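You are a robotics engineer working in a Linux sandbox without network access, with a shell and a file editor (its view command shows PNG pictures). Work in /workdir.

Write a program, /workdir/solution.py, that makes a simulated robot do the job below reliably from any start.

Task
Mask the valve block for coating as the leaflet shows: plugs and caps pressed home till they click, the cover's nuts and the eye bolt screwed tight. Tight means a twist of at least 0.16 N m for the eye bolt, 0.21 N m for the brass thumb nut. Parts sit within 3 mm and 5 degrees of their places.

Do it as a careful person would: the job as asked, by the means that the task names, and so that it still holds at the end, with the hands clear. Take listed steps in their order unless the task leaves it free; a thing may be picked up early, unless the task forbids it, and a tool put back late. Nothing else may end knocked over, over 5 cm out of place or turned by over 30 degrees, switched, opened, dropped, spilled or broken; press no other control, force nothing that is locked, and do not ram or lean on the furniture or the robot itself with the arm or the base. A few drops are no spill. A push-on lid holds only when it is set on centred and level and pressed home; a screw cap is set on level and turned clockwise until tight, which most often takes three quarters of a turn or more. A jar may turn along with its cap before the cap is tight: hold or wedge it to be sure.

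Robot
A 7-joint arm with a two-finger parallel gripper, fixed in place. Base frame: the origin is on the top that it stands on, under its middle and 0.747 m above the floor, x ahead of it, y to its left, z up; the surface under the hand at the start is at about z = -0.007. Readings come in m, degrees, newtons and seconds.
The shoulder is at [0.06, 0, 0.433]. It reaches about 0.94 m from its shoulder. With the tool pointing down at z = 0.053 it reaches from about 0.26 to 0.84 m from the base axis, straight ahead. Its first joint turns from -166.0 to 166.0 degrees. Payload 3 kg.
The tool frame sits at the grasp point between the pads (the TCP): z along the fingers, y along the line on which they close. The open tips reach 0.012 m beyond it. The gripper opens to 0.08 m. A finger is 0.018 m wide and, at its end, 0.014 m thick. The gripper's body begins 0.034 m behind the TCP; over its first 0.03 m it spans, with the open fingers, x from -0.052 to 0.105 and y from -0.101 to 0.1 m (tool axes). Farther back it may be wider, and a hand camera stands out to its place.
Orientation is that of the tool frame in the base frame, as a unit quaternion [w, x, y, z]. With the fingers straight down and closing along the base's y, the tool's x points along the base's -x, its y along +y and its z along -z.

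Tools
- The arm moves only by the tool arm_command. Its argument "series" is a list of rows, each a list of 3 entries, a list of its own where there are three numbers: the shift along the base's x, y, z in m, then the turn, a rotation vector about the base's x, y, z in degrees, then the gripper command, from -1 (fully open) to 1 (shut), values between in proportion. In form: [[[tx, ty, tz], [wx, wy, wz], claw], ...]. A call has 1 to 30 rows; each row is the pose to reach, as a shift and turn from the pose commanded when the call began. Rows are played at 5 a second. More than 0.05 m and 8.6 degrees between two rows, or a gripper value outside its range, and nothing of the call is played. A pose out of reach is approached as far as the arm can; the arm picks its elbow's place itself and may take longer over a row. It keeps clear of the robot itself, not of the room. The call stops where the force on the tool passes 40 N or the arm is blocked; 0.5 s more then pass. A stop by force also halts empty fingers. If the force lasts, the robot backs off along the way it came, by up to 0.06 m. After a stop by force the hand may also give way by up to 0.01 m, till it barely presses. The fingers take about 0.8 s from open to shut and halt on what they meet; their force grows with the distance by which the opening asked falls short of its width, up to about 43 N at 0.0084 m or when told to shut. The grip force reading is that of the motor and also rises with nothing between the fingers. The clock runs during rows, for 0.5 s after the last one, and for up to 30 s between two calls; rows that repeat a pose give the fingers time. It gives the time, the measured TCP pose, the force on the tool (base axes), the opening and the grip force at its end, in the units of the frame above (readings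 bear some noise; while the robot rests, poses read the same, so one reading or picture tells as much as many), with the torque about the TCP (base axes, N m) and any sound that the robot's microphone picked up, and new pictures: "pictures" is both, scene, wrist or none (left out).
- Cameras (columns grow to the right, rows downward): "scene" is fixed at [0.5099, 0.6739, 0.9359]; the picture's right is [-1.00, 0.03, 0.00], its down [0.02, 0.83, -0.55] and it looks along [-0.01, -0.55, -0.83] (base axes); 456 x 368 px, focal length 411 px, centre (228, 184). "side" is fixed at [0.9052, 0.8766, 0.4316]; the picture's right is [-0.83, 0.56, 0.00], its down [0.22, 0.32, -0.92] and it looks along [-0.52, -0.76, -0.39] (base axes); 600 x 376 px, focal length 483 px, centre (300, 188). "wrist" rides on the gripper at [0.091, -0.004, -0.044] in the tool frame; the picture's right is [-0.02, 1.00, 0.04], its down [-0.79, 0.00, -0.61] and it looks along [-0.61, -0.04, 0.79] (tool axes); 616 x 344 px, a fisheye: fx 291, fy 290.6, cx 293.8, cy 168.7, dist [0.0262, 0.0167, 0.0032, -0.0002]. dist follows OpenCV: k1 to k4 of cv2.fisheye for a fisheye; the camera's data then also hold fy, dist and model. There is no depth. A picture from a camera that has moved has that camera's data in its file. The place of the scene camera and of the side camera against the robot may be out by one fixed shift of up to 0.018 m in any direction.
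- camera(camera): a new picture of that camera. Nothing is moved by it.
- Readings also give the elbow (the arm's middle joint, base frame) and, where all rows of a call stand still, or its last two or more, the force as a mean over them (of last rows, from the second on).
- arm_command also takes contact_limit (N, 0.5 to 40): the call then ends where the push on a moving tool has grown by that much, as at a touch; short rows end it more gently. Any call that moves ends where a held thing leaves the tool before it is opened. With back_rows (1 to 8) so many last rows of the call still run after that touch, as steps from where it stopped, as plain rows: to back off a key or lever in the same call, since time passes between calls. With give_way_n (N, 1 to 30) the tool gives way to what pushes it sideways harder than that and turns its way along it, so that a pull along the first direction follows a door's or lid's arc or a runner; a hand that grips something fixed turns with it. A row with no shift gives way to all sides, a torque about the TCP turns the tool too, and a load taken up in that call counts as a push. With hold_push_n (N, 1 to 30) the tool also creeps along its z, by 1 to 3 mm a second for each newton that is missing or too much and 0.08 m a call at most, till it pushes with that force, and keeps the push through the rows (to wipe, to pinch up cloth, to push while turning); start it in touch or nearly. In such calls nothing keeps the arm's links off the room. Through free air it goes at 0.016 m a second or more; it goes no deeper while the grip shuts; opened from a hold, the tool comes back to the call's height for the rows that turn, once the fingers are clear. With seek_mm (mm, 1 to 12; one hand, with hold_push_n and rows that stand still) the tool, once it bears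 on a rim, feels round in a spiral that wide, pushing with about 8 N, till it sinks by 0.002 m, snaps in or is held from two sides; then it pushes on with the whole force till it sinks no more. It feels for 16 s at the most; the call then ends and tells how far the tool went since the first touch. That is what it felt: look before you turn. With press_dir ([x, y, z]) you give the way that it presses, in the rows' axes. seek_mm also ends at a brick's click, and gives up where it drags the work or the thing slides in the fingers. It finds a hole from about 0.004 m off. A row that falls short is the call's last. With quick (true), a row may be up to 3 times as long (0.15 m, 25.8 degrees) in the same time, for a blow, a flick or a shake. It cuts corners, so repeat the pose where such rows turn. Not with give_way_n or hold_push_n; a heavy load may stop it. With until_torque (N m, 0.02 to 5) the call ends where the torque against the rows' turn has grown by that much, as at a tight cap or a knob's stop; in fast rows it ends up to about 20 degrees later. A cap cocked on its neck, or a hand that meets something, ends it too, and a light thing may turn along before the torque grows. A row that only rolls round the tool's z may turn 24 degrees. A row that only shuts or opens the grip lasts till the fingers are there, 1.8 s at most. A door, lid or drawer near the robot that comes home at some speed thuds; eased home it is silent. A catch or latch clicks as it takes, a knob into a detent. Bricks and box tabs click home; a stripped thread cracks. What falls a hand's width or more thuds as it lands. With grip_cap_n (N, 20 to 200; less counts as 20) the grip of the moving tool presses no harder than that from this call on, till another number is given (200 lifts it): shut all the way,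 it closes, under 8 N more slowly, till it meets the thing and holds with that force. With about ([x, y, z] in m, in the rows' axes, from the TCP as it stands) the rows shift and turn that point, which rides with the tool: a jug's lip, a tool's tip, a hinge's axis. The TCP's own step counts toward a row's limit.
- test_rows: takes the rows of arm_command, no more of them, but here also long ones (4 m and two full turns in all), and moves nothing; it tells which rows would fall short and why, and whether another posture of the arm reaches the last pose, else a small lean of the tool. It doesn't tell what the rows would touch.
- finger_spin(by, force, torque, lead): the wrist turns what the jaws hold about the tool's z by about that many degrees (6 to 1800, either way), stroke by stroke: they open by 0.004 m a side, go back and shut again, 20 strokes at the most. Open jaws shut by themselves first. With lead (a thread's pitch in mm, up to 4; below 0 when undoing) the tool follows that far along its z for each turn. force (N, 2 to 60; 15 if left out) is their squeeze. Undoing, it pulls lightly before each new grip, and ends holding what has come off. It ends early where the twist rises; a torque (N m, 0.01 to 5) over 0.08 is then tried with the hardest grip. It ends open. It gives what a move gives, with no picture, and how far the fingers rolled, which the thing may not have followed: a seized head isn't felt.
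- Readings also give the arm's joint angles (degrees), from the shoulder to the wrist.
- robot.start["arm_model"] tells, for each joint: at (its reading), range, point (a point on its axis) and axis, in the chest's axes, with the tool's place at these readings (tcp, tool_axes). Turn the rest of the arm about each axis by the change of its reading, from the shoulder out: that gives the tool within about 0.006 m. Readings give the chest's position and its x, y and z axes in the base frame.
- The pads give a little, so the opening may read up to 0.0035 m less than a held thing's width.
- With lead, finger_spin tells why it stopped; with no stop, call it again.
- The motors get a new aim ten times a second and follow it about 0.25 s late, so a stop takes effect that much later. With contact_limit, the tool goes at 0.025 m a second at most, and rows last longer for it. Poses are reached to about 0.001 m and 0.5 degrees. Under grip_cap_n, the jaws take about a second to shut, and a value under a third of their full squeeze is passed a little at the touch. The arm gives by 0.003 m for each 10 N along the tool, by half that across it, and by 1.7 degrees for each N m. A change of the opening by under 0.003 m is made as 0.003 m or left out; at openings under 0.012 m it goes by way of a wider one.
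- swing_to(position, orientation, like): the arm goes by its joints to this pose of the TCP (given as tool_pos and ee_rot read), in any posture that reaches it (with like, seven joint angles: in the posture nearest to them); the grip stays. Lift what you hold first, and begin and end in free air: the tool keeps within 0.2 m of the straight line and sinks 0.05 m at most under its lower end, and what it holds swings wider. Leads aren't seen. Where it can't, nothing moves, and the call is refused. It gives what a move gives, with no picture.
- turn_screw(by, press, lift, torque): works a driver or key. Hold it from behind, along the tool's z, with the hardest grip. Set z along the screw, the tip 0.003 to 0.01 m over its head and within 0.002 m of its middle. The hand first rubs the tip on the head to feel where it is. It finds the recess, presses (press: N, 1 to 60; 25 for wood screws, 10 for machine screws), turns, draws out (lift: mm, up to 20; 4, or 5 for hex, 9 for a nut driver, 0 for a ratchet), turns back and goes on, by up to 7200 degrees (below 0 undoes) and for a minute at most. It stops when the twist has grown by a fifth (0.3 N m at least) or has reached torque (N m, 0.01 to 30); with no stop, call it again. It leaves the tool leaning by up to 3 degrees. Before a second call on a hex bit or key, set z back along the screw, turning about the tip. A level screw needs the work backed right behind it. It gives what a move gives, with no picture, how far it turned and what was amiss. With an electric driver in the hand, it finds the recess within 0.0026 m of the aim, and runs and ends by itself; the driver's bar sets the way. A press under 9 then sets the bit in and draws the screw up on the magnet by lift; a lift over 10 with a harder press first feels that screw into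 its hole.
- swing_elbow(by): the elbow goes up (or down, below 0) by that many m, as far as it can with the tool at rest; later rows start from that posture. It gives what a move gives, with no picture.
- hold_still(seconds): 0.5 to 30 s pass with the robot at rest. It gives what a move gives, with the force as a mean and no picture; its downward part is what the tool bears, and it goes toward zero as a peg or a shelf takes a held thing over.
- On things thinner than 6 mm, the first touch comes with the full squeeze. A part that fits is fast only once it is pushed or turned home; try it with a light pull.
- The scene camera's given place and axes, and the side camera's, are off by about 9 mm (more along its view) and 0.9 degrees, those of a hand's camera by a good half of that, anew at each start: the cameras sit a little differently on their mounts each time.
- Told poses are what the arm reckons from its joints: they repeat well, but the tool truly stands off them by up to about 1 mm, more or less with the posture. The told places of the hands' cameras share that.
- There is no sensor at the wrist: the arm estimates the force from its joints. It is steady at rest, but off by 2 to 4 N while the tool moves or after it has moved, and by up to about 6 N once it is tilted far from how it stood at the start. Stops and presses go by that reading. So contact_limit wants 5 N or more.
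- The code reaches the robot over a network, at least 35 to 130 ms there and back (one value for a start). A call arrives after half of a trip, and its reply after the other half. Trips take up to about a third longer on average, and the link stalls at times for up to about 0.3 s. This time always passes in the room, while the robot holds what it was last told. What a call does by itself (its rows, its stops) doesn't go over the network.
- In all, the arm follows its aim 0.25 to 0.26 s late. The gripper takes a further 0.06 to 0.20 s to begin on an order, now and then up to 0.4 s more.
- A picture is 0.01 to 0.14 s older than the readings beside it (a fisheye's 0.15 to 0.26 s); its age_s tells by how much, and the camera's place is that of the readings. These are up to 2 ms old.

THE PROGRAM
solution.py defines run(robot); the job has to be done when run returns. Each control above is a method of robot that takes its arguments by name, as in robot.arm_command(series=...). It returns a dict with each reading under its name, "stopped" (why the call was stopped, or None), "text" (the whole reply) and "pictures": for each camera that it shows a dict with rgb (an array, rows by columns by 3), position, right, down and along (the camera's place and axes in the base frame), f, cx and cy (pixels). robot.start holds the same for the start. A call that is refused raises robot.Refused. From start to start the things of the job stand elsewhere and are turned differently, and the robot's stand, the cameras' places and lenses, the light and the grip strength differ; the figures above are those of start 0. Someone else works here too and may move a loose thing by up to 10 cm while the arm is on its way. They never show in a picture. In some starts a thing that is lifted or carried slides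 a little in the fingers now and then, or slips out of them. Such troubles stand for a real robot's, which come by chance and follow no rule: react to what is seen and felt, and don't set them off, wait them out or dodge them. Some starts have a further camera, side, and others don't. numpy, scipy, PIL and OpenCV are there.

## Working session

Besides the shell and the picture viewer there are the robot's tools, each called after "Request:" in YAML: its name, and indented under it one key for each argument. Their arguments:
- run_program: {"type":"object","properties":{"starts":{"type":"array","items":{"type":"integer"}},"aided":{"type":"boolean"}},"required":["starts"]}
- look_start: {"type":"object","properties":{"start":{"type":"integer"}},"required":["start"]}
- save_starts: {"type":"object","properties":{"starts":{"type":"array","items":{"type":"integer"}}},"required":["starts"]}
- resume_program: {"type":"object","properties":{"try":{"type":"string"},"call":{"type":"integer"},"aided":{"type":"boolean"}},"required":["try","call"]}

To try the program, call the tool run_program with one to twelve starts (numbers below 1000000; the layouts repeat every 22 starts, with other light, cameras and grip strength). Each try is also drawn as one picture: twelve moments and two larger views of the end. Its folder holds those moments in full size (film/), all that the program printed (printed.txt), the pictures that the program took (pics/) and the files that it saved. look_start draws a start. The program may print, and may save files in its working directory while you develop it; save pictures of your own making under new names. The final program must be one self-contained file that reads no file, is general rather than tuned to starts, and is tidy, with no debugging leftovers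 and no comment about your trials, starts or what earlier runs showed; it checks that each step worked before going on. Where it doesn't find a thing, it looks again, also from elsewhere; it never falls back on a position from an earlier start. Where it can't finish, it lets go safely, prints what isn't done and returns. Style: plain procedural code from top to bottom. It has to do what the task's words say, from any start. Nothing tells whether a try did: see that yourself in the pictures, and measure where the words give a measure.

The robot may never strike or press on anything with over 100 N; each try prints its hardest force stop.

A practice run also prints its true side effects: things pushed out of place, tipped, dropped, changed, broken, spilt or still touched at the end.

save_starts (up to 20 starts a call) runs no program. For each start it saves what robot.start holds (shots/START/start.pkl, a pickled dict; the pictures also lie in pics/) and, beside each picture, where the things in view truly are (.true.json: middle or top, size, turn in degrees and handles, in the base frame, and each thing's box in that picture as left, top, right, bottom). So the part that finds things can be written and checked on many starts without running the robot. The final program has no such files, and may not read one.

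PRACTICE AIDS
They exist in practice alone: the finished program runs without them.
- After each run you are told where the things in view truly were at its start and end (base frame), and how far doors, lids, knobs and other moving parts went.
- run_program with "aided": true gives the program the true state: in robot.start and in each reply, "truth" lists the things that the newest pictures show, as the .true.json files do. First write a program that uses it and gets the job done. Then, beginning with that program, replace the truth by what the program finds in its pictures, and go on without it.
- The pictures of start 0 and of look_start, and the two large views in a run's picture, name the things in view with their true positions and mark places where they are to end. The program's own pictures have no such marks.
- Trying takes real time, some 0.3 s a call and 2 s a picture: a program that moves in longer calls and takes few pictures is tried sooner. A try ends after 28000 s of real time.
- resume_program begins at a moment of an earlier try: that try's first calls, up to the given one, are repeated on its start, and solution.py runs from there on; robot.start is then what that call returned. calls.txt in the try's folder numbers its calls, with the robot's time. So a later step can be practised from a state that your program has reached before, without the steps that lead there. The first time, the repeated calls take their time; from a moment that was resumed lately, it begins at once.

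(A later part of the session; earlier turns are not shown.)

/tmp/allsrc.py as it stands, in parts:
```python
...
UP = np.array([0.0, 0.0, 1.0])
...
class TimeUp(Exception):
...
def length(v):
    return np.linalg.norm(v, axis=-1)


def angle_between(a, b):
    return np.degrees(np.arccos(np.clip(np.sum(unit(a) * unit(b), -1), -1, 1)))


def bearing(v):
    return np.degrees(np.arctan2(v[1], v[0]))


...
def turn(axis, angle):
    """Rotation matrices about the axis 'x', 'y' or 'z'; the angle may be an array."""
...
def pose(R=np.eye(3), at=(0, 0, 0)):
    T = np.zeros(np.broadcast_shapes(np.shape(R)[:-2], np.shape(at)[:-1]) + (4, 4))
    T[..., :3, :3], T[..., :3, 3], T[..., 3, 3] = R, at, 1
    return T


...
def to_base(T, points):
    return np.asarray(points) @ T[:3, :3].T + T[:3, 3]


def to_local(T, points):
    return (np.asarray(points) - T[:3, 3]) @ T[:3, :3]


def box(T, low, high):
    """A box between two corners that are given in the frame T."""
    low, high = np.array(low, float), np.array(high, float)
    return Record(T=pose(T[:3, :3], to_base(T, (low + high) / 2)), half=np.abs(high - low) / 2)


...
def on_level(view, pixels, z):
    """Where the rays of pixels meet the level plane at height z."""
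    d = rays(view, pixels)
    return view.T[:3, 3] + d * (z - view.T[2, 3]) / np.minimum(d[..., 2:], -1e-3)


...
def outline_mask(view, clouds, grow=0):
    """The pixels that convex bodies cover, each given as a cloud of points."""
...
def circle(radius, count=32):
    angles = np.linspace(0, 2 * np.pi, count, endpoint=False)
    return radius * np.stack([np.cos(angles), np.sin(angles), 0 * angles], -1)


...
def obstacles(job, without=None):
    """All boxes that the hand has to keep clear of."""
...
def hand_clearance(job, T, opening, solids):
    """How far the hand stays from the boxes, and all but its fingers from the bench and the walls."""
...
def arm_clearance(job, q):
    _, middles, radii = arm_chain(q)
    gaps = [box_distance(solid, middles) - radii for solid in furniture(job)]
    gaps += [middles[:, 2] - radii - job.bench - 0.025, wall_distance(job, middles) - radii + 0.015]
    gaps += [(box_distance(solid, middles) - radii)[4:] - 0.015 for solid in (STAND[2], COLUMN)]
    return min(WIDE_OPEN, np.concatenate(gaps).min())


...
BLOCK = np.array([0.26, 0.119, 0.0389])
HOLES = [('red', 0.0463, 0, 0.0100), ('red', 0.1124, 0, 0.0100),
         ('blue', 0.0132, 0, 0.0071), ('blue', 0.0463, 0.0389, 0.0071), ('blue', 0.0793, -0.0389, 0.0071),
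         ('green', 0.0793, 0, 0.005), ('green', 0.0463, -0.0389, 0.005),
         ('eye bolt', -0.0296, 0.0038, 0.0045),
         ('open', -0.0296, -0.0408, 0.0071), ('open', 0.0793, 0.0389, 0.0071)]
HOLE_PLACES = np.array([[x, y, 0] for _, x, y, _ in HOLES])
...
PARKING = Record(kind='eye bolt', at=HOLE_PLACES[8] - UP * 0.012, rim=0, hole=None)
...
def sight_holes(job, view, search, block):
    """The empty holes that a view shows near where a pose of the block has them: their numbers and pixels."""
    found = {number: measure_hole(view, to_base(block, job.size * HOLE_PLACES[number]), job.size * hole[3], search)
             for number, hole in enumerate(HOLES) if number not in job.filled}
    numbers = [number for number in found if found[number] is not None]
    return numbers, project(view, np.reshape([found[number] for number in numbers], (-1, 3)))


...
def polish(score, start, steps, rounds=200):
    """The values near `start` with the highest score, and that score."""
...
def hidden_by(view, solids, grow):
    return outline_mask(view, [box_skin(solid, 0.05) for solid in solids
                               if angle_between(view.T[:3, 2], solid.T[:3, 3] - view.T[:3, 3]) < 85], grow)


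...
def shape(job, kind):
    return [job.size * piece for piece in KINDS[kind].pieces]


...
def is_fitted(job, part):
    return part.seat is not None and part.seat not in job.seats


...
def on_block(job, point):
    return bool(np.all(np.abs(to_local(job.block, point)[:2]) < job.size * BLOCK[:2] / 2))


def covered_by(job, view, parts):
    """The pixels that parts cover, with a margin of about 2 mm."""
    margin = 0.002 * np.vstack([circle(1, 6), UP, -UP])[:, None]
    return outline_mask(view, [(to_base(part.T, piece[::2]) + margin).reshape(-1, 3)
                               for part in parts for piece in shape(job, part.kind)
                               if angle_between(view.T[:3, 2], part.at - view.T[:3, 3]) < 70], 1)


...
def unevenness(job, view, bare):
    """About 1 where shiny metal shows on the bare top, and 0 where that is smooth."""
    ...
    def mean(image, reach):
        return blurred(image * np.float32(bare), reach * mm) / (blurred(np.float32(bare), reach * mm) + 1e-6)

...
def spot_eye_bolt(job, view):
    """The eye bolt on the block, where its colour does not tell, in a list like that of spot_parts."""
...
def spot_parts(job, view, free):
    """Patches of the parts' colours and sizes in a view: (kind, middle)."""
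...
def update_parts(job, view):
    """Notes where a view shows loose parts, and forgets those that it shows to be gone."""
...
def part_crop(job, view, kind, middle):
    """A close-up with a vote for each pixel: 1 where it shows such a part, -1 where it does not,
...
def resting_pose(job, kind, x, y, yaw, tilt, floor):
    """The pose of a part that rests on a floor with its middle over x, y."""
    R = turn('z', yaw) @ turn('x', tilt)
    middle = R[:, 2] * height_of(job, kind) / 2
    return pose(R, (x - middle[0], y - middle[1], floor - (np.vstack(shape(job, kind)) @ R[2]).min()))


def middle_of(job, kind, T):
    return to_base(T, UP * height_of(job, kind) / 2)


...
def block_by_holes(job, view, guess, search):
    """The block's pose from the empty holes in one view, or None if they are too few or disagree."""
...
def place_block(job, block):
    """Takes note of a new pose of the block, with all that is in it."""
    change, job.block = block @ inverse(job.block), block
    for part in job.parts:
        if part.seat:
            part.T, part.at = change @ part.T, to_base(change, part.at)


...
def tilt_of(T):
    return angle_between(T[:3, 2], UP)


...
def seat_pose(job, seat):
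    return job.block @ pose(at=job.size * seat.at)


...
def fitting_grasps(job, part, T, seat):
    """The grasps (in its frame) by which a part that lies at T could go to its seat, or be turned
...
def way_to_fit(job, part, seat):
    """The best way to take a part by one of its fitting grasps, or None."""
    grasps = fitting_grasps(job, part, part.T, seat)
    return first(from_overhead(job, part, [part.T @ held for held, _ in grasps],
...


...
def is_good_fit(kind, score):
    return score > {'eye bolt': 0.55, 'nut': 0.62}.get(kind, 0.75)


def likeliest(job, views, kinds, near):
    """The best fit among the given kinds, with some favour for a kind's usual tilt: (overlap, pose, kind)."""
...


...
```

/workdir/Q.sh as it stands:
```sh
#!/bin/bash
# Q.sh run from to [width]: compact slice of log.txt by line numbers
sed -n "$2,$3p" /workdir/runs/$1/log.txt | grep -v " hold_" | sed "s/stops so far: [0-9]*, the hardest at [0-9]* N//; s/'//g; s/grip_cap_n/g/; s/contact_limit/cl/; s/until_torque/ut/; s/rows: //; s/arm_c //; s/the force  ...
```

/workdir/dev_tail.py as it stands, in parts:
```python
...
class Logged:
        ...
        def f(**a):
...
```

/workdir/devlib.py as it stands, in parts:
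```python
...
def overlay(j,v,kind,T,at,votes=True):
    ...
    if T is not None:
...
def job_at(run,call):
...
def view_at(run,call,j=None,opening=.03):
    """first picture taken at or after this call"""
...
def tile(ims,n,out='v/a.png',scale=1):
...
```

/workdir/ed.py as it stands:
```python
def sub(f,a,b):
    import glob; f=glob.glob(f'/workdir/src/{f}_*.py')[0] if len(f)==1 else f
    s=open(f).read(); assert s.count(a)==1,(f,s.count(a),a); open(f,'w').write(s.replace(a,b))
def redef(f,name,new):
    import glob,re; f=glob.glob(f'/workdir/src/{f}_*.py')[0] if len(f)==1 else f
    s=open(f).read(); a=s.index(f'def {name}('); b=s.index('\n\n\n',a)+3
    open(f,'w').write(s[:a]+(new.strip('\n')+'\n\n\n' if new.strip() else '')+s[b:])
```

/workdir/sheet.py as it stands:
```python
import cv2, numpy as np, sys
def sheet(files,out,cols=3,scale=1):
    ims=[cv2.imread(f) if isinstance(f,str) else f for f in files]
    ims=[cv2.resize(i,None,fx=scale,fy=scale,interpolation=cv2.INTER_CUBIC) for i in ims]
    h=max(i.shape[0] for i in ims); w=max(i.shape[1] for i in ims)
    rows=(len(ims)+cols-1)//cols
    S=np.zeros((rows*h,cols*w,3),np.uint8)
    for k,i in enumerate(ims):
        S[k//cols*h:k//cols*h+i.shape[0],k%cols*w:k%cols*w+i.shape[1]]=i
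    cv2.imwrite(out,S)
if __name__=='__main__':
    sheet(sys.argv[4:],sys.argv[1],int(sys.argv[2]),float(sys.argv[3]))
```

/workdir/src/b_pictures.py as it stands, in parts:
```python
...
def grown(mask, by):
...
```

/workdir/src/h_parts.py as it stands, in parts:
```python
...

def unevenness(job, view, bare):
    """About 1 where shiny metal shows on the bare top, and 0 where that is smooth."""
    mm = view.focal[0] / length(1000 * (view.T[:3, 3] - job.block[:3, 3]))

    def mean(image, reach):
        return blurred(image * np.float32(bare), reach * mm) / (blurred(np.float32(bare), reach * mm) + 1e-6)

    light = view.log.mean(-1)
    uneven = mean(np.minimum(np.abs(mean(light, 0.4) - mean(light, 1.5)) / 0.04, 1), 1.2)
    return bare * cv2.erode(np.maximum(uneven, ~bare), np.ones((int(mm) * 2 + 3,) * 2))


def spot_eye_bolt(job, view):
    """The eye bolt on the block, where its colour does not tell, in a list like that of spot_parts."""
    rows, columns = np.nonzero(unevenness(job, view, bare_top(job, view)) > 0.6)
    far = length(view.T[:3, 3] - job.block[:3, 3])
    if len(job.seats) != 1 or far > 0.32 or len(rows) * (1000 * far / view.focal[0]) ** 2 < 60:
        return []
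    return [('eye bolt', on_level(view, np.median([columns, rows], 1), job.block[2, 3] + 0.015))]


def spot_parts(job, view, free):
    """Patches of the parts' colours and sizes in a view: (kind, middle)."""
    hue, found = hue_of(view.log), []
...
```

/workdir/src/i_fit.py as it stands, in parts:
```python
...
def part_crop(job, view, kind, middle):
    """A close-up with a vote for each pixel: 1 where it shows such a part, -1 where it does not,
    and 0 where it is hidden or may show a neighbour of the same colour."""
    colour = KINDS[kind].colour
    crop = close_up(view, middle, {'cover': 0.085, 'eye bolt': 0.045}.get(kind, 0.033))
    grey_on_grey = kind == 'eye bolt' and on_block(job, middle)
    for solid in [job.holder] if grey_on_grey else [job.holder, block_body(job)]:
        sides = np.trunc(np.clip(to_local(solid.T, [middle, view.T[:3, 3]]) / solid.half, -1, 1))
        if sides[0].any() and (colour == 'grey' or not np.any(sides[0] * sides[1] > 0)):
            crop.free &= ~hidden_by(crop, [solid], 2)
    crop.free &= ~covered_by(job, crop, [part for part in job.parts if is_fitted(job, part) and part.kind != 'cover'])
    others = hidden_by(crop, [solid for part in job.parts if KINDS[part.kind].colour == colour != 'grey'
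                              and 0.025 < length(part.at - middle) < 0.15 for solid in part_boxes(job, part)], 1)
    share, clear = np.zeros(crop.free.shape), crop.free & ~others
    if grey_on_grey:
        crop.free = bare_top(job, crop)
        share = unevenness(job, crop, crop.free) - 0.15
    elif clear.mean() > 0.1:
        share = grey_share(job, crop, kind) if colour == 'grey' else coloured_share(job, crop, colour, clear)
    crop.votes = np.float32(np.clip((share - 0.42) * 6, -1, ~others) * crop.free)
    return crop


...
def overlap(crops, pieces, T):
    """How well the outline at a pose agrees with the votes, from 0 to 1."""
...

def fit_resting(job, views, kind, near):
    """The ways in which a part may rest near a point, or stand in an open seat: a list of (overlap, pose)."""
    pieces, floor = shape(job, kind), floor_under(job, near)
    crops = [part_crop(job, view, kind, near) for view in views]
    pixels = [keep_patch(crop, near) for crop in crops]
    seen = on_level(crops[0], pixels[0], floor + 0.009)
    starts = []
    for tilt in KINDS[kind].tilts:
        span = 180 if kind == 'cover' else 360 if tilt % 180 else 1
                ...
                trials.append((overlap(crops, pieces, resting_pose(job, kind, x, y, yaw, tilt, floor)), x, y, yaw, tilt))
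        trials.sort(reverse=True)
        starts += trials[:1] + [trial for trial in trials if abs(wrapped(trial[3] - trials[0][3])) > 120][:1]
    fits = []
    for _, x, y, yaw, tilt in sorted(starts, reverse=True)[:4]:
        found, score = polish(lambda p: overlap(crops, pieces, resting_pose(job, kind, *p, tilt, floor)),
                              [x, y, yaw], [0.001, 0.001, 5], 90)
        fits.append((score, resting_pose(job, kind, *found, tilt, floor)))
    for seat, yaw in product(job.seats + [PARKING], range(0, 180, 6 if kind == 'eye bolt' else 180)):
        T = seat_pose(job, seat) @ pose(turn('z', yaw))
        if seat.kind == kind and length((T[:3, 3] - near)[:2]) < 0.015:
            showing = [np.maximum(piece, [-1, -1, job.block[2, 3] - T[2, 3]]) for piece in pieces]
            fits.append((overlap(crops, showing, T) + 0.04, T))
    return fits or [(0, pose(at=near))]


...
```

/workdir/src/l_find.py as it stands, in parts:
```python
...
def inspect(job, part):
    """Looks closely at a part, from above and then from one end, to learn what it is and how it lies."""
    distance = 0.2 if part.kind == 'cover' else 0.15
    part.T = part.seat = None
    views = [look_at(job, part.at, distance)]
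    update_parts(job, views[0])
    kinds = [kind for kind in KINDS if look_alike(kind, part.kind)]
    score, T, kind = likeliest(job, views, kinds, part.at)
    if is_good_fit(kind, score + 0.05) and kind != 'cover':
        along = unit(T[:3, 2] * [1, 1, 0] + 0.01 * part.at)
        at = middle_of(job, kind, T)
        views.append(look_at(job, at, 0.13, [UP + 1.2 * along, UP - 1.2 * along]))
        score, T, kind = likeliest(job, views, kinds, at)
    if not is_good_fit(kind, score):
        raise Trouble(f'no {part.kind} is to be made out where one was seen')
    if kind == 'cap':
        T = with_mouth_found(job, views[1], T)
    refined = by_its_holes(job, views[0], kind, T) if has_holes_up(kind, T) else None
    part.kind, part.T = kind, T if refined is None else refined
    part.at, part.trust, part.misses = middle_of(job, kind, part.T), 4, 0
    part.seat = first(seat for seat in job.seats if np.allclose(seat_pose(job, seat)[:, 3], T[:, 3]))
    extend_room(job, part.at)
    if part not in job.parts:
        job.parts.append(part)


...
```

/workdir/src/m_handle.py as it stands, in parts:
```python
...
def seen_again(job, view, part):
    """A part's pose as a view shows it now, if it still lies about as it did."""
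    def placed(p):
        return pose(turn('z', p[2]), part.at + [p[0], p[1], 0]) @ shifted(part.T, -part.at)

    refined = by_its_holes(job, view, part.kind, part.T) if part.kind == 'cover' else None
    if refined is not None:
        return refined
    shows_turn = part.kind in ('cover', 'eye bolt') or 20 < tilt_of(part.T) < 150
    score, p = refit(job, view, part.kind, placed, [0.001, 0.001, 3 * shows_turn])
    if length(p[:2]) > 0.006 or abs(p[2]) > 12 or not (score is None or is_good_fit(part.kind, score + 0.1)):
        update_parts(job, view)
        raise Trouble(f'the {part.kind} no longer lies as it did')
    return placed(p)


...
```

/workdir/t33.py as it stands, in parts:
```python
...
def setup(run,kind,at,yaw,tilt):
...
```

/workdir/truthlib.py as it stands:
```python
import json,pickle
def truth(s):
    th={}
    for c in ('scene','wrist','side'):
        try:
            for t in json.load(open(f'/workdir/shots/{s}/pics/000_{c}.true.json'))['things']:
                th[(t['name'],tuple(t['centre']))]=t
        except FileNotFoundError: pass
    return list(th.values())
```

```bash
cd /workdir && cat > t37.py <<'EOF'
from devlib import *
ims=[]
for run,calls in (('051_start173',(900,907,910,913)),('051_start156',(1298,1301))):
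    j=job_at(run,calls[0]); T=seat_pose(j,PARKING); at=middle_of(j,'eye bolt',T)
    for c in calls:
        v=view_at(run,c,j,0.025 if '173' in run else 0)
        s,T,k=likeliest(j,[v],['eye bolt'],at); print(run,c,len(spot_eye_bolt(j,v)),round(s,2),round(tilt_of(T)),middle_of(j,k,T),round(bearing(T[:,0])))
        ims.append(overlay(j,v,'eye bolt',T,at))
        c_=part_crop(j,v,'eye bolt',at); cv2.drawContours(ims[-1],cv2.findContours(np.uint8(c_.free),1,1)[0],-1,(0,255,0),1)
tile(ims,6,scale=1.1)
EOF
python3 t37.py
```

```text
051_start173 900 1 0.41 0 [0.3678 0.0655 0.0541] 22
051_start173 907 1 0.62 0 [0.3678 0.0655 0.0541] 28
051_start173 910 1 0.75 101 [0.3635 0.0519 0.0494] -33
051_start173 913 1 0.19 101 [0.3535 0.0448 0.0494] -20
051_start156 1298 1 0.63 101 [ 0.3932 -0.2204  0.0373] 168
051_start156 1301 1 0.33 0 [ 0.3985 -0.2126  0.0417] 119
```

View /workdir/v/a.png

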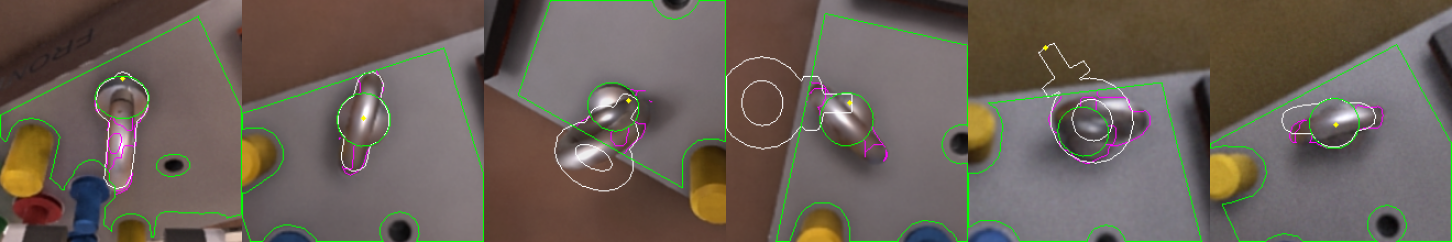

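```bash
cd /workdir && cat > e_.py <<'EOF'
from ed import *
redef('h','bare_top','''
def bare_top(job, view, holes):
    """The pixels that show the plain top of the block around the eye bolt's hole, or what lies on it,
    without the holes of the given numbers."""
    strip = box(job.block, job.size * BLOCK * [-0.255, -0.48, 0], job.size * BLOCK * [0.1, 0.48, 0])
    rims = [to_base(job.block, job.size * (circle(HOLES[number][3] + 0.0025) + HOLE_PLACES[number])) for number in holes]
    fitted = covered_by(job, view, [part for part in job.parts if is_fitted(job, part)])
    return hidden_by(view, [strip], 0) & ~outline_mask(view, rims) & ~fitted & (view.free > 0.5)
''')
sub('h',"unevenness(job, view, bare_top(job, view))","unevenness(job, view, bare_top(job, view, range(len(HOLES))))")
sub('i',"crop.free = bare_top(job, crop)","crop.free = bare_top(job, crop, [*job.filled, *sight_holes(job, view, 0.002, job.block)[0]])")
sub('l',"if is_good_fit(kind, score + 0.05) and kind != 'cover':","if is_good_fit(kind, score + 0.05) and kind != 'cover' and not (kind == 'eye bolt' and on_block(job, part.at)):")
EOF
python3 e_.py && sed -i "s/('051_start156',(1298,1301))/('051_start156',(1298,1301,1304)),('050_start160',(995,)),('050_start162',(1046,1049)),('044_start121',(993,1004))/; s/        s,T,k=likeliest/        at=(spot_eye_bolt(j,v) or [(0,at)])[0][1]; s,T,k=likeliest/; s/^        v=view_at(run,c,j,0.025 if '173' in run else 0)/&; b=block_by_holes(j,v,j.block,.008); b is None or place_block(j,b)/" t37.py && python3 t37.py
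```

```text
Traceback (most recent call last):
  File "/workdir/t37.py", line 7, in <module>
    at=(spot_eye_bolt(j,v) or [(0,at)])[0][1]; s,T,k=likeliest(j,[v],['eye bolt'],at); print(run,c,len(spot_eye_bolt(j,v)),round(s,2),round(tilt_of(T)),middle_of(j,k,T),round(bearing(T[:,0])))
                                                     ~~~~~~~~~^^^^^^^^^^^^^^^^^^^^^^^
  File "/tmp/allsrc.py", line 1583, in likeliest
    fits = [(score, T, kind) for kind in kinds for score, T in fit_resting(job, views, kind, near)]
                                                               ~~~~~~~~~~~^^^^^^^^^^^^^^^^^^^^^^^^
  File "/tmp/allsrc.py", line 1161, in fit_resting
    crops = [part_crop(job, view, kind, near) for view in views]
             ~~~~~~~~~^^^^^^^^^^^^^^^^^^^^^^^
  File "/tmp/allsrc.py", line 1090, in part_crop
    crop.free = bare_top(job, crop, [*job.filled, *sight_holes(job, view, 0.002, job.block)[0]])
                ~~~~~~~~^^^^^^^^^^^^^^^^^^^^^^^^^^^^^^^^^^^^^^^^^^^^^^^^^^^^^^^^^^^^^^^^^^^^^^^^
  File "/tmp/allsrc.py", line 977, in bare_top
    rims = [to_base(job.block, job.size * (circle(HOLES[number][3] + 0.0025) + HOLE_PLACES[number])) for number in holes]
                                                  ~~~~~^^^^^^^^
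TypeError: list indices must be integers or slices, not NoneType
```

View /workdir/v/a.png

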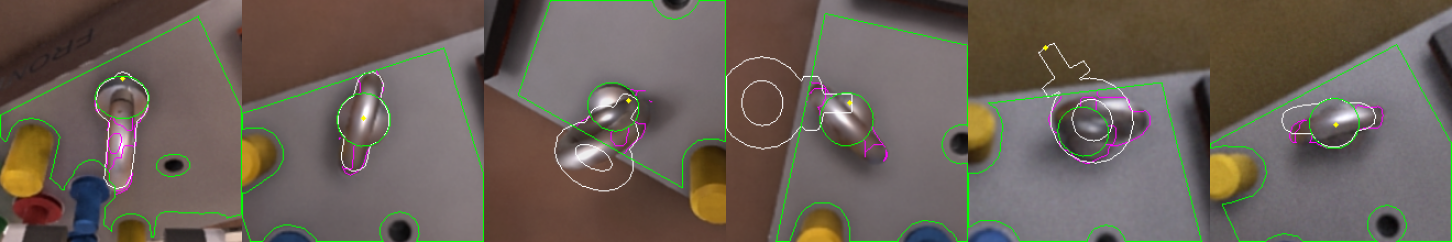

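```bash
cd /workdir && cat > e_.py <<'EOF'
from ed import *
sub('h',"""    rims = [to_base(job.block, job.size * (circle(HOLES[number][3] + 0.0025) + HOLE_PLACES[number])) for number in holes]
""","""    rims = [to_base(job.block, job.size * (circle(radius + 0.0025) + [x, y, 0]))
            for number, (_, x, y, radius) in enumerate(HOLES) if number in holes]
""")
EOF
python3 e_.py && python3 t37.py
```

```text
051_start173 900 1 0.63 0 [0.3678 0.0655 0.0541] 22
051_start173 907 1 0.68 0 [0.368  0.0654 0.0541] 28
051_start173 910 1 0.73 0 [0.368  0.0654 0.0541] 22
051_start173 913 1 0.39 0 [0.368  0.0654 0.0541] 28
051_start156 1298 1 0.61 0 [ 0.3985 -0.2125  0.0417] 113
051_start156 1301 1 0.43 0 [ 0.3985 -0.2125  0.0417] 119
051_start156 1304 1 0.51 0 [ 0.3985 -0.2125  0.0417] 113
050_start160 995 1 0.78 101 [0.5015 0.0361 0.0435] 112
050_start162 1046 1 0.66 0 [0.3524 0.2758 0.0476] 135
050_start162 1049 1 0.66 0 [0.3529 0.276  0.0476] 129
044_start121 993 1 0.82 101 [0.4108 0.2304 0.0408] 115
044_start121 1004 1 0.79 101 [0.4109 0.2305 0.0408] 115
```

View /workdir/v/a.png

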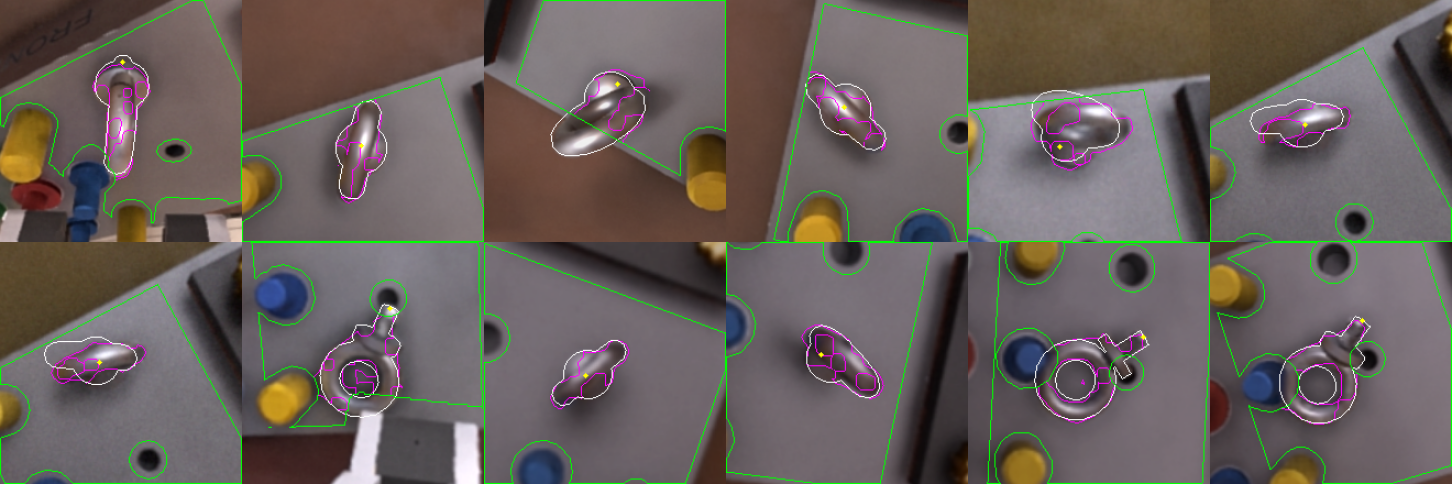

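```bash
cd /workdir && cat > e_.py <<'EOF'
from ed import *
sub('h',"""    uneven = mean(np.minimum(np.abs(mean(light, 0.4) - mean(light, 1.5)) / 0.04, 1), 1.2)
    return bare * cv2.erode(np.maximum(uneven, ~bare), np.ones((int(mm) * 2 + 3,) * 2))
""","""    uneven = bare & (mean(np.minimum(np.abs(mean(light, 0.4) - mean(light, 1.5)) / PA, 1), 1.2) > PB)
    return bare & grown(grown(uneven, round(PC * mm)) | ~bare, -round(PD * mm))
""")
sub('h','''def unevenness(job, view, bare):
    """About 1 where shiny metal shows on the bare top, and 0 where that is smooth."""''','''def shiny_patches(job, view, bare):
    """The pixels where metal shows on the bare top, which is smooth elsewhere."""''')
sub('h',"np.nonzero(unevenness(job, view, bare_top(job, view, range(len(HOLES)))) > 0.6)","np.nonzero(shiny_patches(job, view, bare_top(job, view, range(len(HOLES)))))")
sub('i',"share = unevenness(job, crop, crop.free) - 0.15","share = shiny_patches(job, crop, crop.free)")
s=open('src/i_fit.py').read()
a=s.index("    for seat, yaw in product(job.seats + [PARKING]"); b=s.index("    return fits or")
s=s[:a]+"""    fits += [fit_standing(job, crops, seat) for seat in job.seats + [PARKING]
             if seat.kind == kind and length((seat_pose(job, seat)[:3, 3] - near)[:2]) < 0.015]
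"""+s[b:]
s=s.replace('''def fit_resting(''','''def fit_standing(job, crops, seat):
    """The overlap and the pose of a part that stands in a seat. The eye bolt also shows its turn,
    and it has play where it is parked."""
    def placed(x, y, yaw):
        return seat_pose(job, seat) @ pose(turn('z', yaw), np.clip((x, y, 0), -play, play))

    play = 0.003 if seat is PARKING else 0
    showing = [np.maximum(piece, [-1, -1, -job.size * seat.at[2]]) for piece in shape(job, seat.kind)]
    yaws = range(0, 180, 30 if seat.kind == 'eye bolt' else 180)
    found, score = max((polish(lambda p: overlap(crops, showing, placed(*p)), [0, 0, yaw], [0.001, 0.001, 8], 40)
                        for yaw in yaws), key=lambda fit: fit[1])
    return score + 0.04, placed(*found)


def fit_resting(''')
open('src/i_fit.py','w').write(s)
EOF
python3 e_.py && sed -n '/^def grown/,/^$/p' src/b_pictures.py && cat > t38.py <<'EOF'
from devlib import *
import devlib
data=[]
for run,calls in (('051_start173',(900,907,910,913)),('051_start156',(1298,1301,1304)),('050_start160',(995,)),('050_start162',(1046,1049)),('044_start121',(993,1004))):
    for c in calls:
        j=job_at(run,calls[0]); v=view_at(run,c,j,0.025 if '173' in run else 0); b=block_by_holes(j,v,j.block,.008); b is None or place_block(j,b); data.append((j,v))
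empty=[]
for d in sorted(glob.glob('runs/05[01]_start*')+glob.glob('runs/047_start*')):
    run=d[5:]
    if not glob.glob(d+'/ck_*'): continue
    j=job_at(run,9999)
    if len(j.seats)==1: empty.append((j,view_at(run,max(int(f.split('_')[-1][:-4]) for f in glob.glob(d+'/ck_*')),j,j.opening)))
best=0
for P in ((.04,.55,2,3),(.03,.55,2,3),(.03,.55,2,3.5),(.025,.6,2,3.5),(.04,.45,2,3.5),(.03,.6,2.5,3.5)):
    devlib.PA,devlib.PB,devlib.PC,devlib.PD=P; out=[]; ims=[]
    for j,v in data:
        at=spot_eye_bolt(j,v)[0][1]; s,T,k=likeliest(j,[v],['eye bolt'],at); out.append((s,tilt_of(T))); ims.append(overlay(j,v,'eye bolt',T,at))
    out=np.array(out); print(P,out[:,0].round(2),out[:,1].round().astype(int),'false',sum(len(spot_eye_bolt(j,v)) for j,v in empty),len(empty))
    if out[:,0].mean()>best: best=out[:,0].mean(); tile(ims,6,scale=1.0)
EOF
python3 t38.py
```

```text
def grown(mask, by):
    disc = cv2.getStructuringElement(cv2.MORPH_ELLIPSE, (2 * abs(by) + 1,) * 2)
    return (cv2.dilate if by > 0 else cv2.erode)(mask.astype(np.uint8), disc) > 0

(0.04, 0.55, 2, 3) [0.85 0.89 0.93 0.76 0.8  0.73 0.81 0.72 0.76 0.83 0.82 0.82] [  0   0   0   0   0   0   0 101   0   0 101 101] false 0 30
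(0.03, 0.55, 2, 3) [0.92 0.86 0.91 0.85 0.79 0.82 0.78 0.7  0.74 0.82 0.77 0.77] [  0   0   0   0   0   0   0 101   0   0 101 101] false 16 30
(0.03, 0.55, 2, 3.5) [0.95 0.9  0.93 0.86 0.86 0.82 0.81 0.72 0.77 0.84 0.79 0.78] [  0   0   0   0   0   0   0 101   0   0 101 101] false 8 30
(0.025, 0.6, 2, 3.5) [0.94 0.89 0.9  0.86 0.85 0.82 0.81 0.71 0.77 0.84 0.79 0.78] [  0   0   0   0   0   0   0 101   0   0 101 101] false 15 30
(0.04, 0.45, 2, 3.5) [0.95 0.9  0.92 0.86 0.86 0.82 0.81 0.72 0.77 0.83 0.79 0.78] [  0   0   0   0   0   0   0 101   0   0 101 101] false 6 30
(0.03, 0.6, 2.5, 3.5) [0.93 0.88 0.92 0.86 0.86 0.82 0.81 0.7  0.77 0.83 0.78 0.73] [  0   0   0   0   0   0   0 101   0   0 101 101] false 3 30
```

View /workdir/v/a.png

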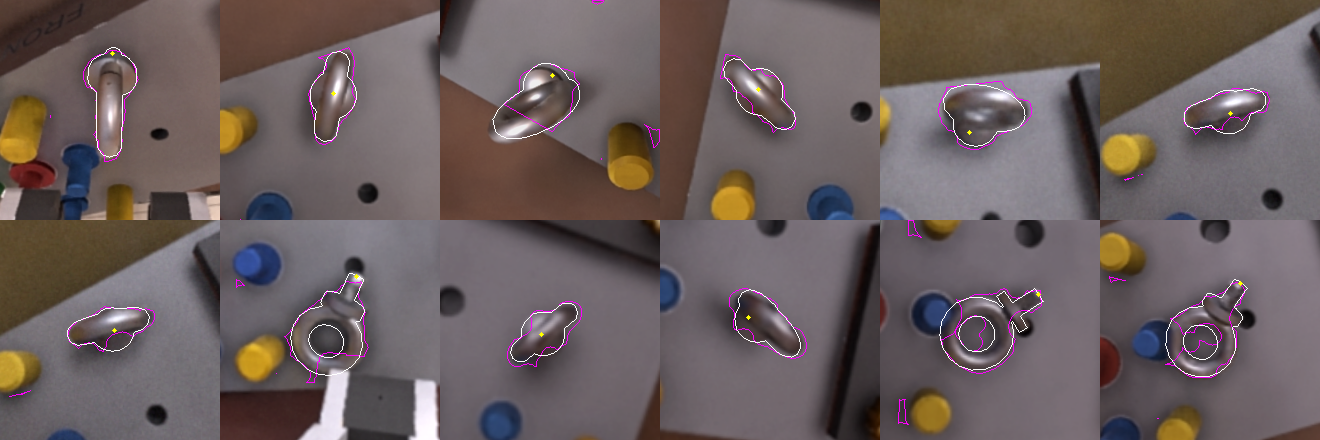

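```bash
cd /workdir && cat > e_.py <<'EOF'
from ed import *
sub('h',"/ PA, 1), 1.2) > PB)","/ 0.04, 1), 1.2) > 0.53)")
sub('h',"round(PC * mm)) | ~bare, -round(PD * mm))","round(2 * mm)) | ~bare, -round(3.2 * mm))")
redef('h','spot_eye_bolt','''
def spot_eye_bolt(job, view):
    """The eye bolt on the block, where its colour does not tell, in a list like that of spot_parts."""
    far = length(view.T[:3, 3] - job.block[:3, 3])
    if len(job.seats) != 1 or far > 0.32:
        return []
    patches = shiny_patches(job, view, bare_top(job, view, range(len(HOLES))))
    _, _, stats, middles = cv2.connectedComponentsWithStats(np.uint8(patches))
    large = stats[1:, 4] * (1000 * far / view.focal[0]) ** 2 > 70
    return [('eye bolt', on_level(view, middle, job.block[2, 3] + 0.015)) for middle in middles[1:][large]]
''')
sub('m',"""    if refined is not None:
        return refined
    shows_turn""","""    if refined is not None:
        return refined
    shows_turn""")
EOF
python3 e_.py; sed -i 's/^for P in .*/for P in ((.04,.55,2,3),):/; s/at=spot_eye_bolt(j,v)\[0\]\[1\];/f=spot_eye_bolt(j,v); print(len(f),end=" "); at=f[0][1] if f else at;/' t38.py; python3 t38.py
cat > t39.py <<'EOF'
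from t33 import *
j,p=setup('051_start156','eye bolt',(.382,-.385),0,101)
print(j.failed_postures)
for yaw in range(0,360,10):
    p.T=resting_pose(j,'eye bolt',.382,-.385,yaw,101,j.bench); w=way_to_fit(j,p,PARKING)
    if w: print(yaw,round(w.cost,1),w.q.round(),round(hand_clearance(j,w.T,w.opening,obstacles(j,p)),4),round(arm_clearance(j,w.q),4))
print([(round(tilt_of(h)),round(c,1)) for h,c in fitting_grasps(j,p,p.T,PARKING)])
EOF
python3 t39.py; grep -n "^124[0-6] \|^12[67][0-9] " runs/051_start156/log.txt | grep swing | cut -c1-110
```

```text
1 2 1 2 1 2 2 1 2 1 1 1 (0.04, 0.55, 2, 3) [0.85 0.9  0.93 0.77 0.87 0.7  0.81 0.72 0.74 0.84 0.82 0.83] [  0   0   0   0   0   0   0 101   0   0 101 101] false 0 30
[array([ -34.1284,   36.6213,    0.592 ,  124.8758,   -1.1126,   18.5076, -123.    ])]
0 2.1 [-57.  57.  -2.  92.  25.  76.  15.] 0.0072 0.03
10 2.1 [-56.  59.  -1.  88.  18.  79.  12.] 0.0072 0.03
20 2.1 [-55.  60.   1.  85.  11.  82.   9.] 0.0072 0.03
190 4.3 [ -48.   40.    2.  129. -138.   34.  -12.] 0.0028 0.03
200 4.5 [ -54.   40.    6.  130. -151.   34.  -12.] 0.0051 0.03
240 3.4 [-52.  41.  -2. 132. 152.  42.   6.] 0.0072 0.03
250 2.8 [-53.  41.  -3. 131. 139.  43.   9.] 0.0072 0.03
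260 2.7 [-61.  42.   3. 129. 124.  41.   9.] 0.0072 0.03
270 2.6 [-64.  42.   4. 127. 110.  41.  12.] 0.0072 0.03
280 2.5 [-69.  44.   8. 125.  95.  41.  15.] 0.0072 0.03
290 2.8 [-20.  57. -42. 123. 107.  78.  21.] 0.0072 0.0178
300 3.3 [-68.  44.   7. 121.  69.  40.  24.] 0.0146 0.0217
310 3.2 [-64.  45.   2. 117.  61.  46.  24.] 0.0146 0.0132
320 3.2 [-63.  47.   2. 114.  51.  51.  24.] 0.0146 0.0097
330 3.1 [-64.  49.   3. 110.  41.  54.  24.] 0.0146 0.0114
340 3.1 [-60.  50.  -0. 106.  36.  60.  21.] 0.0146 0.0182
350 2.1 [-60.  55.  -1.  97.  31.  72.  18.] 0.0072 0.0145
[(121, np.float64(2.5)), (127, np.float64(1.4)), (132, np.float64(0.9))]
1269:1245 2048.8 swing {'q': [-40, 42, -7, 128, 24, 11, -130], 'dq': 3, 'err': 0.3} [0.379, -0.3918, 0.0445] F
1286:1261 2074.9 swing {'q': [-39, 31, 2, 122, -29, 40, -34], 'dq': 0, 'err': 1.0} [0.4634, -0.3425, 0.1383] F
1287:1262 2076.1 swing {'q': [-39, 38, 0, 120, -30, 35, -33], 'dq': 0, 'err': 0.8} [0.4434, -0.3493, 0.0818] F
1290:1265 2080.8 swing {'q': [-74, 40, 19, 118, 12, 29, -129], 'dq': 0, 'err': 1.3} [0.4119, -0.4316, 0.0982] 
1291:1266 2081.9 swing {'q': [-75, 40, 19, 126, 12, 26, -131], 'dq': 1, 'err': 1.0} [0.3706, -0.3886, 0.068] F
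1295:1270 2089.2 swing {'q': [-74, 45, 16, 118, 21, 39, -51], 'dq': 0, 'err': 0.5} [0.3691, -0.3918, 0.0522] F
1296:1271 2091.9 swing {'q': [-74, 50, 13, 110, 31, 52, 29], 'dq': 1, 'err': 0.7} [0.3771, -0.3953, 0.0467] F 
1302:1277 2102.7 swing {'q': [-79, 40, 17, 128, 53, 50, -70], 'dq': 0, 'err': 0.7} [0.3708, -0.323, 0.0892] F 
1303:1278 2105.8 swing {'q': [-84, 30, 22, 144, 72, 50, -169], 'dq': 1, 'err': 0.5} [0.3499, -0.2505, 0.1222] 
1304:1279 2106.9 swing {'q': [-79, 38, 24, 140, 76, 46, -171], 'dq': 1, 'err': 0.7} [0.3908, -0.2185, 0.0911] 
```

```bash
cd /workdir && cat > F.sh <<'EOF'
#!/bin/bash
# F.sh run: the calls at which the count of force stops grew
for d in /workdir/runs/$1_start*; do awk -v d=$(basename $d) '{ if (match($0,/stops so far: [0-9]+/)) { n=substr($0,RSTART+14,RLENGTH-14); if (n!=last) print d, "L"NR, $0; last=n } }' $d/log.txt; done | sed "s/'//g; s/, / /g; s/stops so far.*N //" | cut -c1-190
EOF
chmod +x F.sh; ./F.sh 051; ./F.sh 050
```

```text
051_start156 L202 247 405.1 arm_c {contact_limit: 20 rows: (16 [0.0 0.0 -15.0] 0.0 1.0)} [0.4592 -0.2058 0.0646] F [-0.6 -0.8 4.1] M -0.04 o 0.0 0.0 heard: snap (the readings are from after 
051_start165 L788 875 1380.1 arm_c {grip_cap_n: 200 rows: (2 [0 0 0] 0.0 0.14)} [0.3329 0.2187 0.0666] F [0.0 3.1 -1.7] M -0.05 o 0.0347 0.1 (the readings are from after the stop); the comma
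051_start165 L797 883 1408.4 finge {by: 35 force: 60 torque: 0.21 lead: 1.25} [0.333 0.2175 0.0667] F [-1.5 1.7 -0.5] M 0.06 o 0.0244 42.9 (the readings are from after the stop); the command
051_start165 L803 888 1416.5 arm_c {grip_cap_n: 200 rows: (2 [0 0 0] 0.0 0.14)} [0.3309 0.2193 0.0668] F [-0.7 2.1 -2.1] M 0.12 o 0.035 0.1 (the readings are from after the stop); the comman
051_start165 L810 894 1437.1 arm_c {until_torque: 0.63 rows: (6 [0.0 0.0 -0.4] 120.0 1.0)} [0.3311 0.2176 0.0666] F [-1.1 0.7 -1.2] M -0.07 o 0.0245 42.8 (the readings are from after the sto
051_start167 L379 450 729.1 arm_c {contact_limit: 20 rows: (16 [0.0 0.0 -15.0] 0.0 1.0)} [0.3734 0.2955 0.0688] F [-0.8 -0.7 0.8] M -0.02 o 0.0 0.1 heard: snap (the readings are from after t
051_start168 L471 540 873.5 arm_c {grip_cap_n: 200 rows: (2 [0 0 0] 0.0 0.62)} [0.4953 -0.053 0.0184] F [2.1 2.0 1.7] M 0.08 o 0.0153 1.7 (the readings are from after the stop); the commande
051_start168 L675 730 1157.4 arm_c {contact_limit: 28 rows: (16 [0.0 0.0 -15.0] 0.0 1.0)} [0.603 0.1536 0.0803] F [1.0 -0.4 3.2] M 0.03 o 0.0 26.1 heard: snap (the readings are from after th
051_start173 L223 271 447.8 arm_c {contact_limit: 20 rows: (16 [0.0 0.0 -15.0] 0.0 1.0)} [0.4686 0.0058 0.0768] F [0.4 -0.2 0.9] M -0.07 o 0.0 0.1 heard: snap (the readings are from after th
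051_start173 L487 517 833.7 arm_c {contact_limit: 20 rows: (16 [0.0 0.0 -15.0] 0.0 1.0)} [0.4065 0.0415 0.0806] F [0.0 -1.1 1.2] M 0.06 o 0.0 0.0 heard: snap (the readings are from after the
050_start156 L151 191 313.7 arm_c {contact_limit: 20 rows: (16 [0.0 0.0 -15.0] 0.0 1.0)} [0.4885 -0.2766 0.0643] F [-0.3 -1.4 0.9] M 0.0 o 0.0 0.0 heard: snap (the readings are from after th
050_start157 L58 90 139.5 arm_c {contact_limit: 20 rows: (16 [0.0 0.0 -15.0] 0.0 1.0)} [0.3599 -0.1395 0.0685] F [-1.5 -1.6 0.5] M 0.16 o 0.0014 0.0 heard: snap (the readings are from after 
050_start157 L251 273 438.8 arm_c {contact_limit: 20 rows: (16 [0.0 0.0 -15.0] 0.0 1.0)} [0.3218 -0.1779 0.0686] F [0.9 0.0 1.1] M 0.1 o 0.0003 0.4 heard: snap (the readings are from after t
050_start157 L307 326 525.2 arm_c {contact_limit: 20 rows: (16 [0.0 0.0 -15.0] 0.0 1.0)} [0.4023 -0.1373 0.0687] F [-1.4 -0.3 0.4] M 0.21 o 0.0003 0.0 heard: snap (the readings are from afte
050_start158 L156 198 317.9 arm_c {contact_limit: 20 rows: (16 [0.0 0.0 -15.0] 0.0 1.0)} [0.345 0.14 0.0674] F [1.0 -0.3 -0.1] M 0.03 o 0.0 0.0 heard: snap (the readings are from after the s
050_start158 L326 358 592.2 arm_c {contact_limit: 20 rows: (16 [0.0 0.0 -15.0] 0.0 1.0)} [0.3214 0.1624 0.0674] F [0.3 1.2 -0.2] M 0.15 o 0.0003 0.1 heard: snap (the readings are from after 
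050_start159 L212 259 412.7 arm_c {contact_limit: 20 rows: (16 [0.0 0.0 -15.0] 0.0 1.0)} [0.4294 0.0312 0.0654] F [-1.3 3.5 2.5] M 0.06 o 0.0032 0.2 heard: snap (the readings are from after 
050_start159 L307 349 561.1 arm_c {contact_limit: 20 rows: (16 [0.0 0.0 -15.0] 0.0 1.0)} [0.4295 -0.0182 0.0653] F [-1.1 -0.3 0.8] M 0.06 o 0.0 0.1 heard: snap (the readings are from after t
050_start159 L917 919 1474.3 finge {by: 35 force: 60 torque: 0.21 lead: 1.25} [0.3251 0.0744 0.0662] F [-1.5 1.2 -1.3] M -0.08 o 0.025 35.4 (the readings are from after the stop); the comman
050_start159 L919 920 1475.2 arm_c {rows: (1 [0.9 1.1 -0.2] 0.3 0.13)} [0.325 0.0742 0.066] F [-0.6 0.1 1.0] M -0.01 o 0.0349 0.0 (the readings are from after the stop); the commanded pose i
050_start159 L1047 1042 1698.5 arm_c {grip_cap_n: 200 rows: (2 [0 0 0] 0.0 1.0)} [0.3657 0.1243 0.066] F [-2.1 -2.7 9.5] M 0.1 o 0.025 35.3 (the readings are from after the stop); the comman
050_start162 L825 922 1512.9 arm_c {grip_cap_n: 200 rows: (2 [0 0 0] 0.0 0.14)} [0.2863 0.2541 0.0615] F [-0.3 -0.8 2.2] M 0.2 o 0.0347 0.0 (the readings are from after the stop); the comman
050_start162 L927 1017 1700.3 arm_c {grip_cap_n: 200 rows: (2 [0 0 0] 0.0 0.14)} [0.3035 0.3194 0.0615] F [-0.8 -1.2 1.8] M 0.28 o 0.0347 0.0 (the readings are from after the stop); the comm
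050_start164 L60 92 143.0 arm_c {contact_limit: 20 rows: (16 [0.0 0.0 -15.0] 0.0 1.0)} [0.4016 0.3059 0.0643] F [0.2 -1.9 1.6] M 0.0 o 0.0002 0.1 heard: snap (the readings are from after the
050_start164 L616 613 1051.4 swing {q: [-1 41 32 151 -33 30 -132] dq: 79 err: 414.5} [0.2215 0.214 0.0488] F [0.0 1.3 1.0] M 0.34 o 0.017 16.5 (the readings are from after the stop); the com
050_start170 L200 246 405.0 arm_c {contact_limit: 20 rows: (16 [0.0 0.0 -15.0] 0.0 1.0)} [0.2994 0.3589 0.0718] F [0.6 0.9 1.0] M -0.11 o 0.0 0.1 heard: snap (the readings are from after the
```

```bash
cd /workdir && cat > t39.py <<'EOF'
from t33 import *
run='051_start156'; j=job_at(run,9999)
calls=[int(l.split()[0].rstrip(':.')) for l in open(f'runs/{run}/calls.txt') if 'camera' in l]
for c in [c for c in calls if 1055<c<1262]:
    v=view_at(run,c,j,.045); f=spot_eye_bolt(j,v); update_parts(j,v)
    s=v.T[:3,3]-j.block[:3,3]
    print(c,len(f),round(length(s),2),round(angle_between(s,UP)),round(angle_between(-s,v.T[:3,2])),[(p.kind[:3],p.trust,to_local(j.block,p.at)[:2].round(2).tolist()) for p in j.parts if not p.seat]) if c<1185 or f else None
EOF
python3 t39.py | cut -c1-200; ./Q.sh 050_start164 608 632 150
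```

```text
1057 0 0.21 8 7 [('eye', 4, [0.03, -0.26])]
1061 0 0.28 64 61 [('eye', 4, [0.03, -0.26])]
1064 0 0.35 79 27 [('eye', 4, [0.03, -0.26])]
1068 0 0.36 82 50 [('eye', 4, [0.03, -0.26])]
1080 0 0.19 51 47 [('eye', 4, [0.03, -0.26]), ('eye', 1, [0.01, -0.16])]
1085 0 0.25 80 35 [('eye', 4, [0.03, -0.26]), ('eye', 2, [0.01, -0.16])]
1091 0 0.18 53 47 [('eye', 4, [0.03, -0.26]), ('eye', 3, [0.01, -0.16])]
1112 0 0.26 9 11 [('eye', 3, [0.03, -0.26]), ('eye', 2, [0.01, -0.16])]
1115 0 0.21 8 7 [('eye', 3, [0.03, -0.26]), ('eye', 2, [0.01, -0.16]), ('eye', 1, [0.06, -0.16])]
1119 0 0.21 54 66 [('eye', 2, [0.03, -0.26]), ('eye', 2, [0.01, -0.16]), ('eye', 2, [0.06, -0.17])]
1124 0 0.26 75 34 [('eye', 1, [0.03, -0.26]), ('eye', 1, [0.01, -0.16]), ('eye', 3, [0.07, -0.17])]
1129 0 0.24 78 57 [('eye', 1, [0.03, -0.26]), ('eye', 4, [0.06, -0.17])]
1140 1 0.19 51 57 [('eye', 1, [0.03, -0.26]), ('eye', 4, [0.06, -0.17]), ('eye', 1, [-0.05, -0.15]), ('eye', 1, [-0.02, -0.07])]
1144 0 0.11 51 86 [('eye', 1, [0.03, -0.26]), ('eye', 4, [0.06, -0.17]), ('eye', 2, [-0.05, -0.15]), ('eye', 1, [-0.02, -0.07])]
1149 0 0.12 51 69 [('eye', 1, [0.03, -0.26]), ('eye', 4, [0.06, -0.17]), ('eye', 3, [-0.05, -0.15]), ('eye', 1, [-0.02, -0.07])]
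1160 0 0.31 67 68 [('eye', 1, [0.03, -0.26]), ('eye', 3, [0.06, -0.17]), ('eye', 3, [-0.05, -0.15]), ('eye', 1, [-0.02, -0.07]), ('eye', 1, [0.18, -0.21])]
1164 0 0.28 81 74 [('eye', 1, [0.03, -0.26]), ('eye', 3, [0.06, -0.17]), ('eye', 3, [-0.05, -0.15]), ('eye', 1, [-0.02, -0.07]), ('eye', 2, [0.18, -0.21])]
1168 0 0.3 83 74 [('eye', 1, [0.03, -0.26]), ('eye', 3, [0.06, -0.17]), ('eye', 3, [-0.05, -0.15]), ('eye', 1, [-0.02, -0.07]), ('eye', 3, [0.18, -0.21])]
1179 0 0.23 58 71 [('eye', 2, [0.06, -0.17]), ('eye', 3, [-0.05, -0.15]), ('eye', 1, [-0.02, -0.07]), ('eye', 2, [0.18, -0.21]), ('eye', 1, [0.06, -0.19])]
1183 1 0.31 82 29 [('eye', 2, [0.06, -0.17]), ('eye', 3, [-0.05, -0.15]), ('eye', 1, [-0.02, -0.07]), ('eye', 2, [0.18, -0.21]), ('eye', 2, [0.06, -0.19]), ('eye', 1, [0.02, -0.14])]
605 1036.0 {g: 200 (2 [0 0 0] .0 .2)} [.2075 .3028 .0412] F [1.4 -2.3 .9] M .26 o .032 .1 
606 1039.0 swing {q: [54 5 1 135 0 40 -61] dq: 1 err: .3} [.3477 .4184 .2924] F [-.2 1.1 -.5] M -.03 o .032 .1 
607 1041.5 swing {q: [-4 41 27 163 -28 6 -122] dq: 2 err: .4} [.1801 .1971 .0495] F [-1.7 -.9 .7] M .21 o .032 .1 
# refit .98 [-1.7  .4  1.6]
610 1045.2 {cl: 10 (9 [-1.7 .5 -40.0] 1.6 .2)} [.1784 .1974 .0097] F [-.9 .4 -.4] M .47 o .032 .1 
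611 1046.8 {g: 20 (2 [0 0 0] .0 1.0)} [.1781 .1974 .0097] F [-1.0 .4 .0] M .45 o .017 16.3 
612 1048.2 {(4 [.0 .0 40.0] .0 1.0)} [.178 .1975 .0493] F [.0 -1.2 .0] M .2 o .017 16.9 
613 1051.4 swing {q: [-1 41 32 151 -33 30 -132] dq: 79 err: 414.5} [.2215 .214 .0488] F [.0 1.3 1.0] M .34 o .017 16.5  stopped: the force on the tool
# TROUBLE in lay_down a swing ended short: the force on the tool passed its limit at 42 N (the readings are from after the stop)
614 1053.0 {(5 [.0 .0 52.0] .0 1.0)} [.2214 .2145 .1002] F [.4 -.5 -.8] M .17 o .017 16.6 
615 1055.8 swing {q: [48 44 21 120 -61 50 -194] dq: 1 err: .6} [.2697 .4276 .0502] F [1.5 -2.6 -.1] M .09 o .017 16.3 
616 1058.4 {cl: 7 (10 [.0 .0 -40.0] .0 1.0)} [.2704 .4274 .0098] F [.6 -1.3 2.3] M .06 o .017 17.0 
617 1059.8 {g: 200 (2 [0 0 0] .0 .25)} [.2704 .4274 .0099] F [.5 -1.2 2.3] M .06 o .0299 .1 
618 1061.2 {(4 [.0 .0 40.0] .0 .25)} [.2699 .4269 .0499] F [.1 -1.3 -.2] M -.06 o .0299 .1 
619 1064.6 swing {q: [50 30 11 130 -33 58 -99] dq: 1 err: .6} [.3036 .3281 .1232] F [1.2 -1.4 1.5] M .03 o .0299 .1 
620 1067.6 swing {q: [51 15 2 139 -6 66 -3] dq: 0 err: .6} [.2775 .262 .1927] F [.4 -.9 -.6] M .15 o .0299 .0 
623 1070.8 swing {q: [33 24 1 129 24 41 33] dq: 0 err: .4} [.4531 .292 .1599] F [-.2 -.1 -.7] M .19 o .0299 .1 
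# block_by_holes 3 [-.7  -.03] .04
626 1074.2 swing {q: [40 56 4 88 25 42 63] dq: 0 err: .8} [.5219 .4937 .0719] F [-2.1 .5 .4] M .23 o .0299 .0 
# likeliest 1 cap .99 tilt 90 [.485 .54 .001]
629 1078.0 swing {q: [54 53 -4 96 -35 22 84] dq: 0 err: .6} [.4991 .5298 .078] F [1.3 -1.1 1.3] M -.05 o .0299 .0 
```

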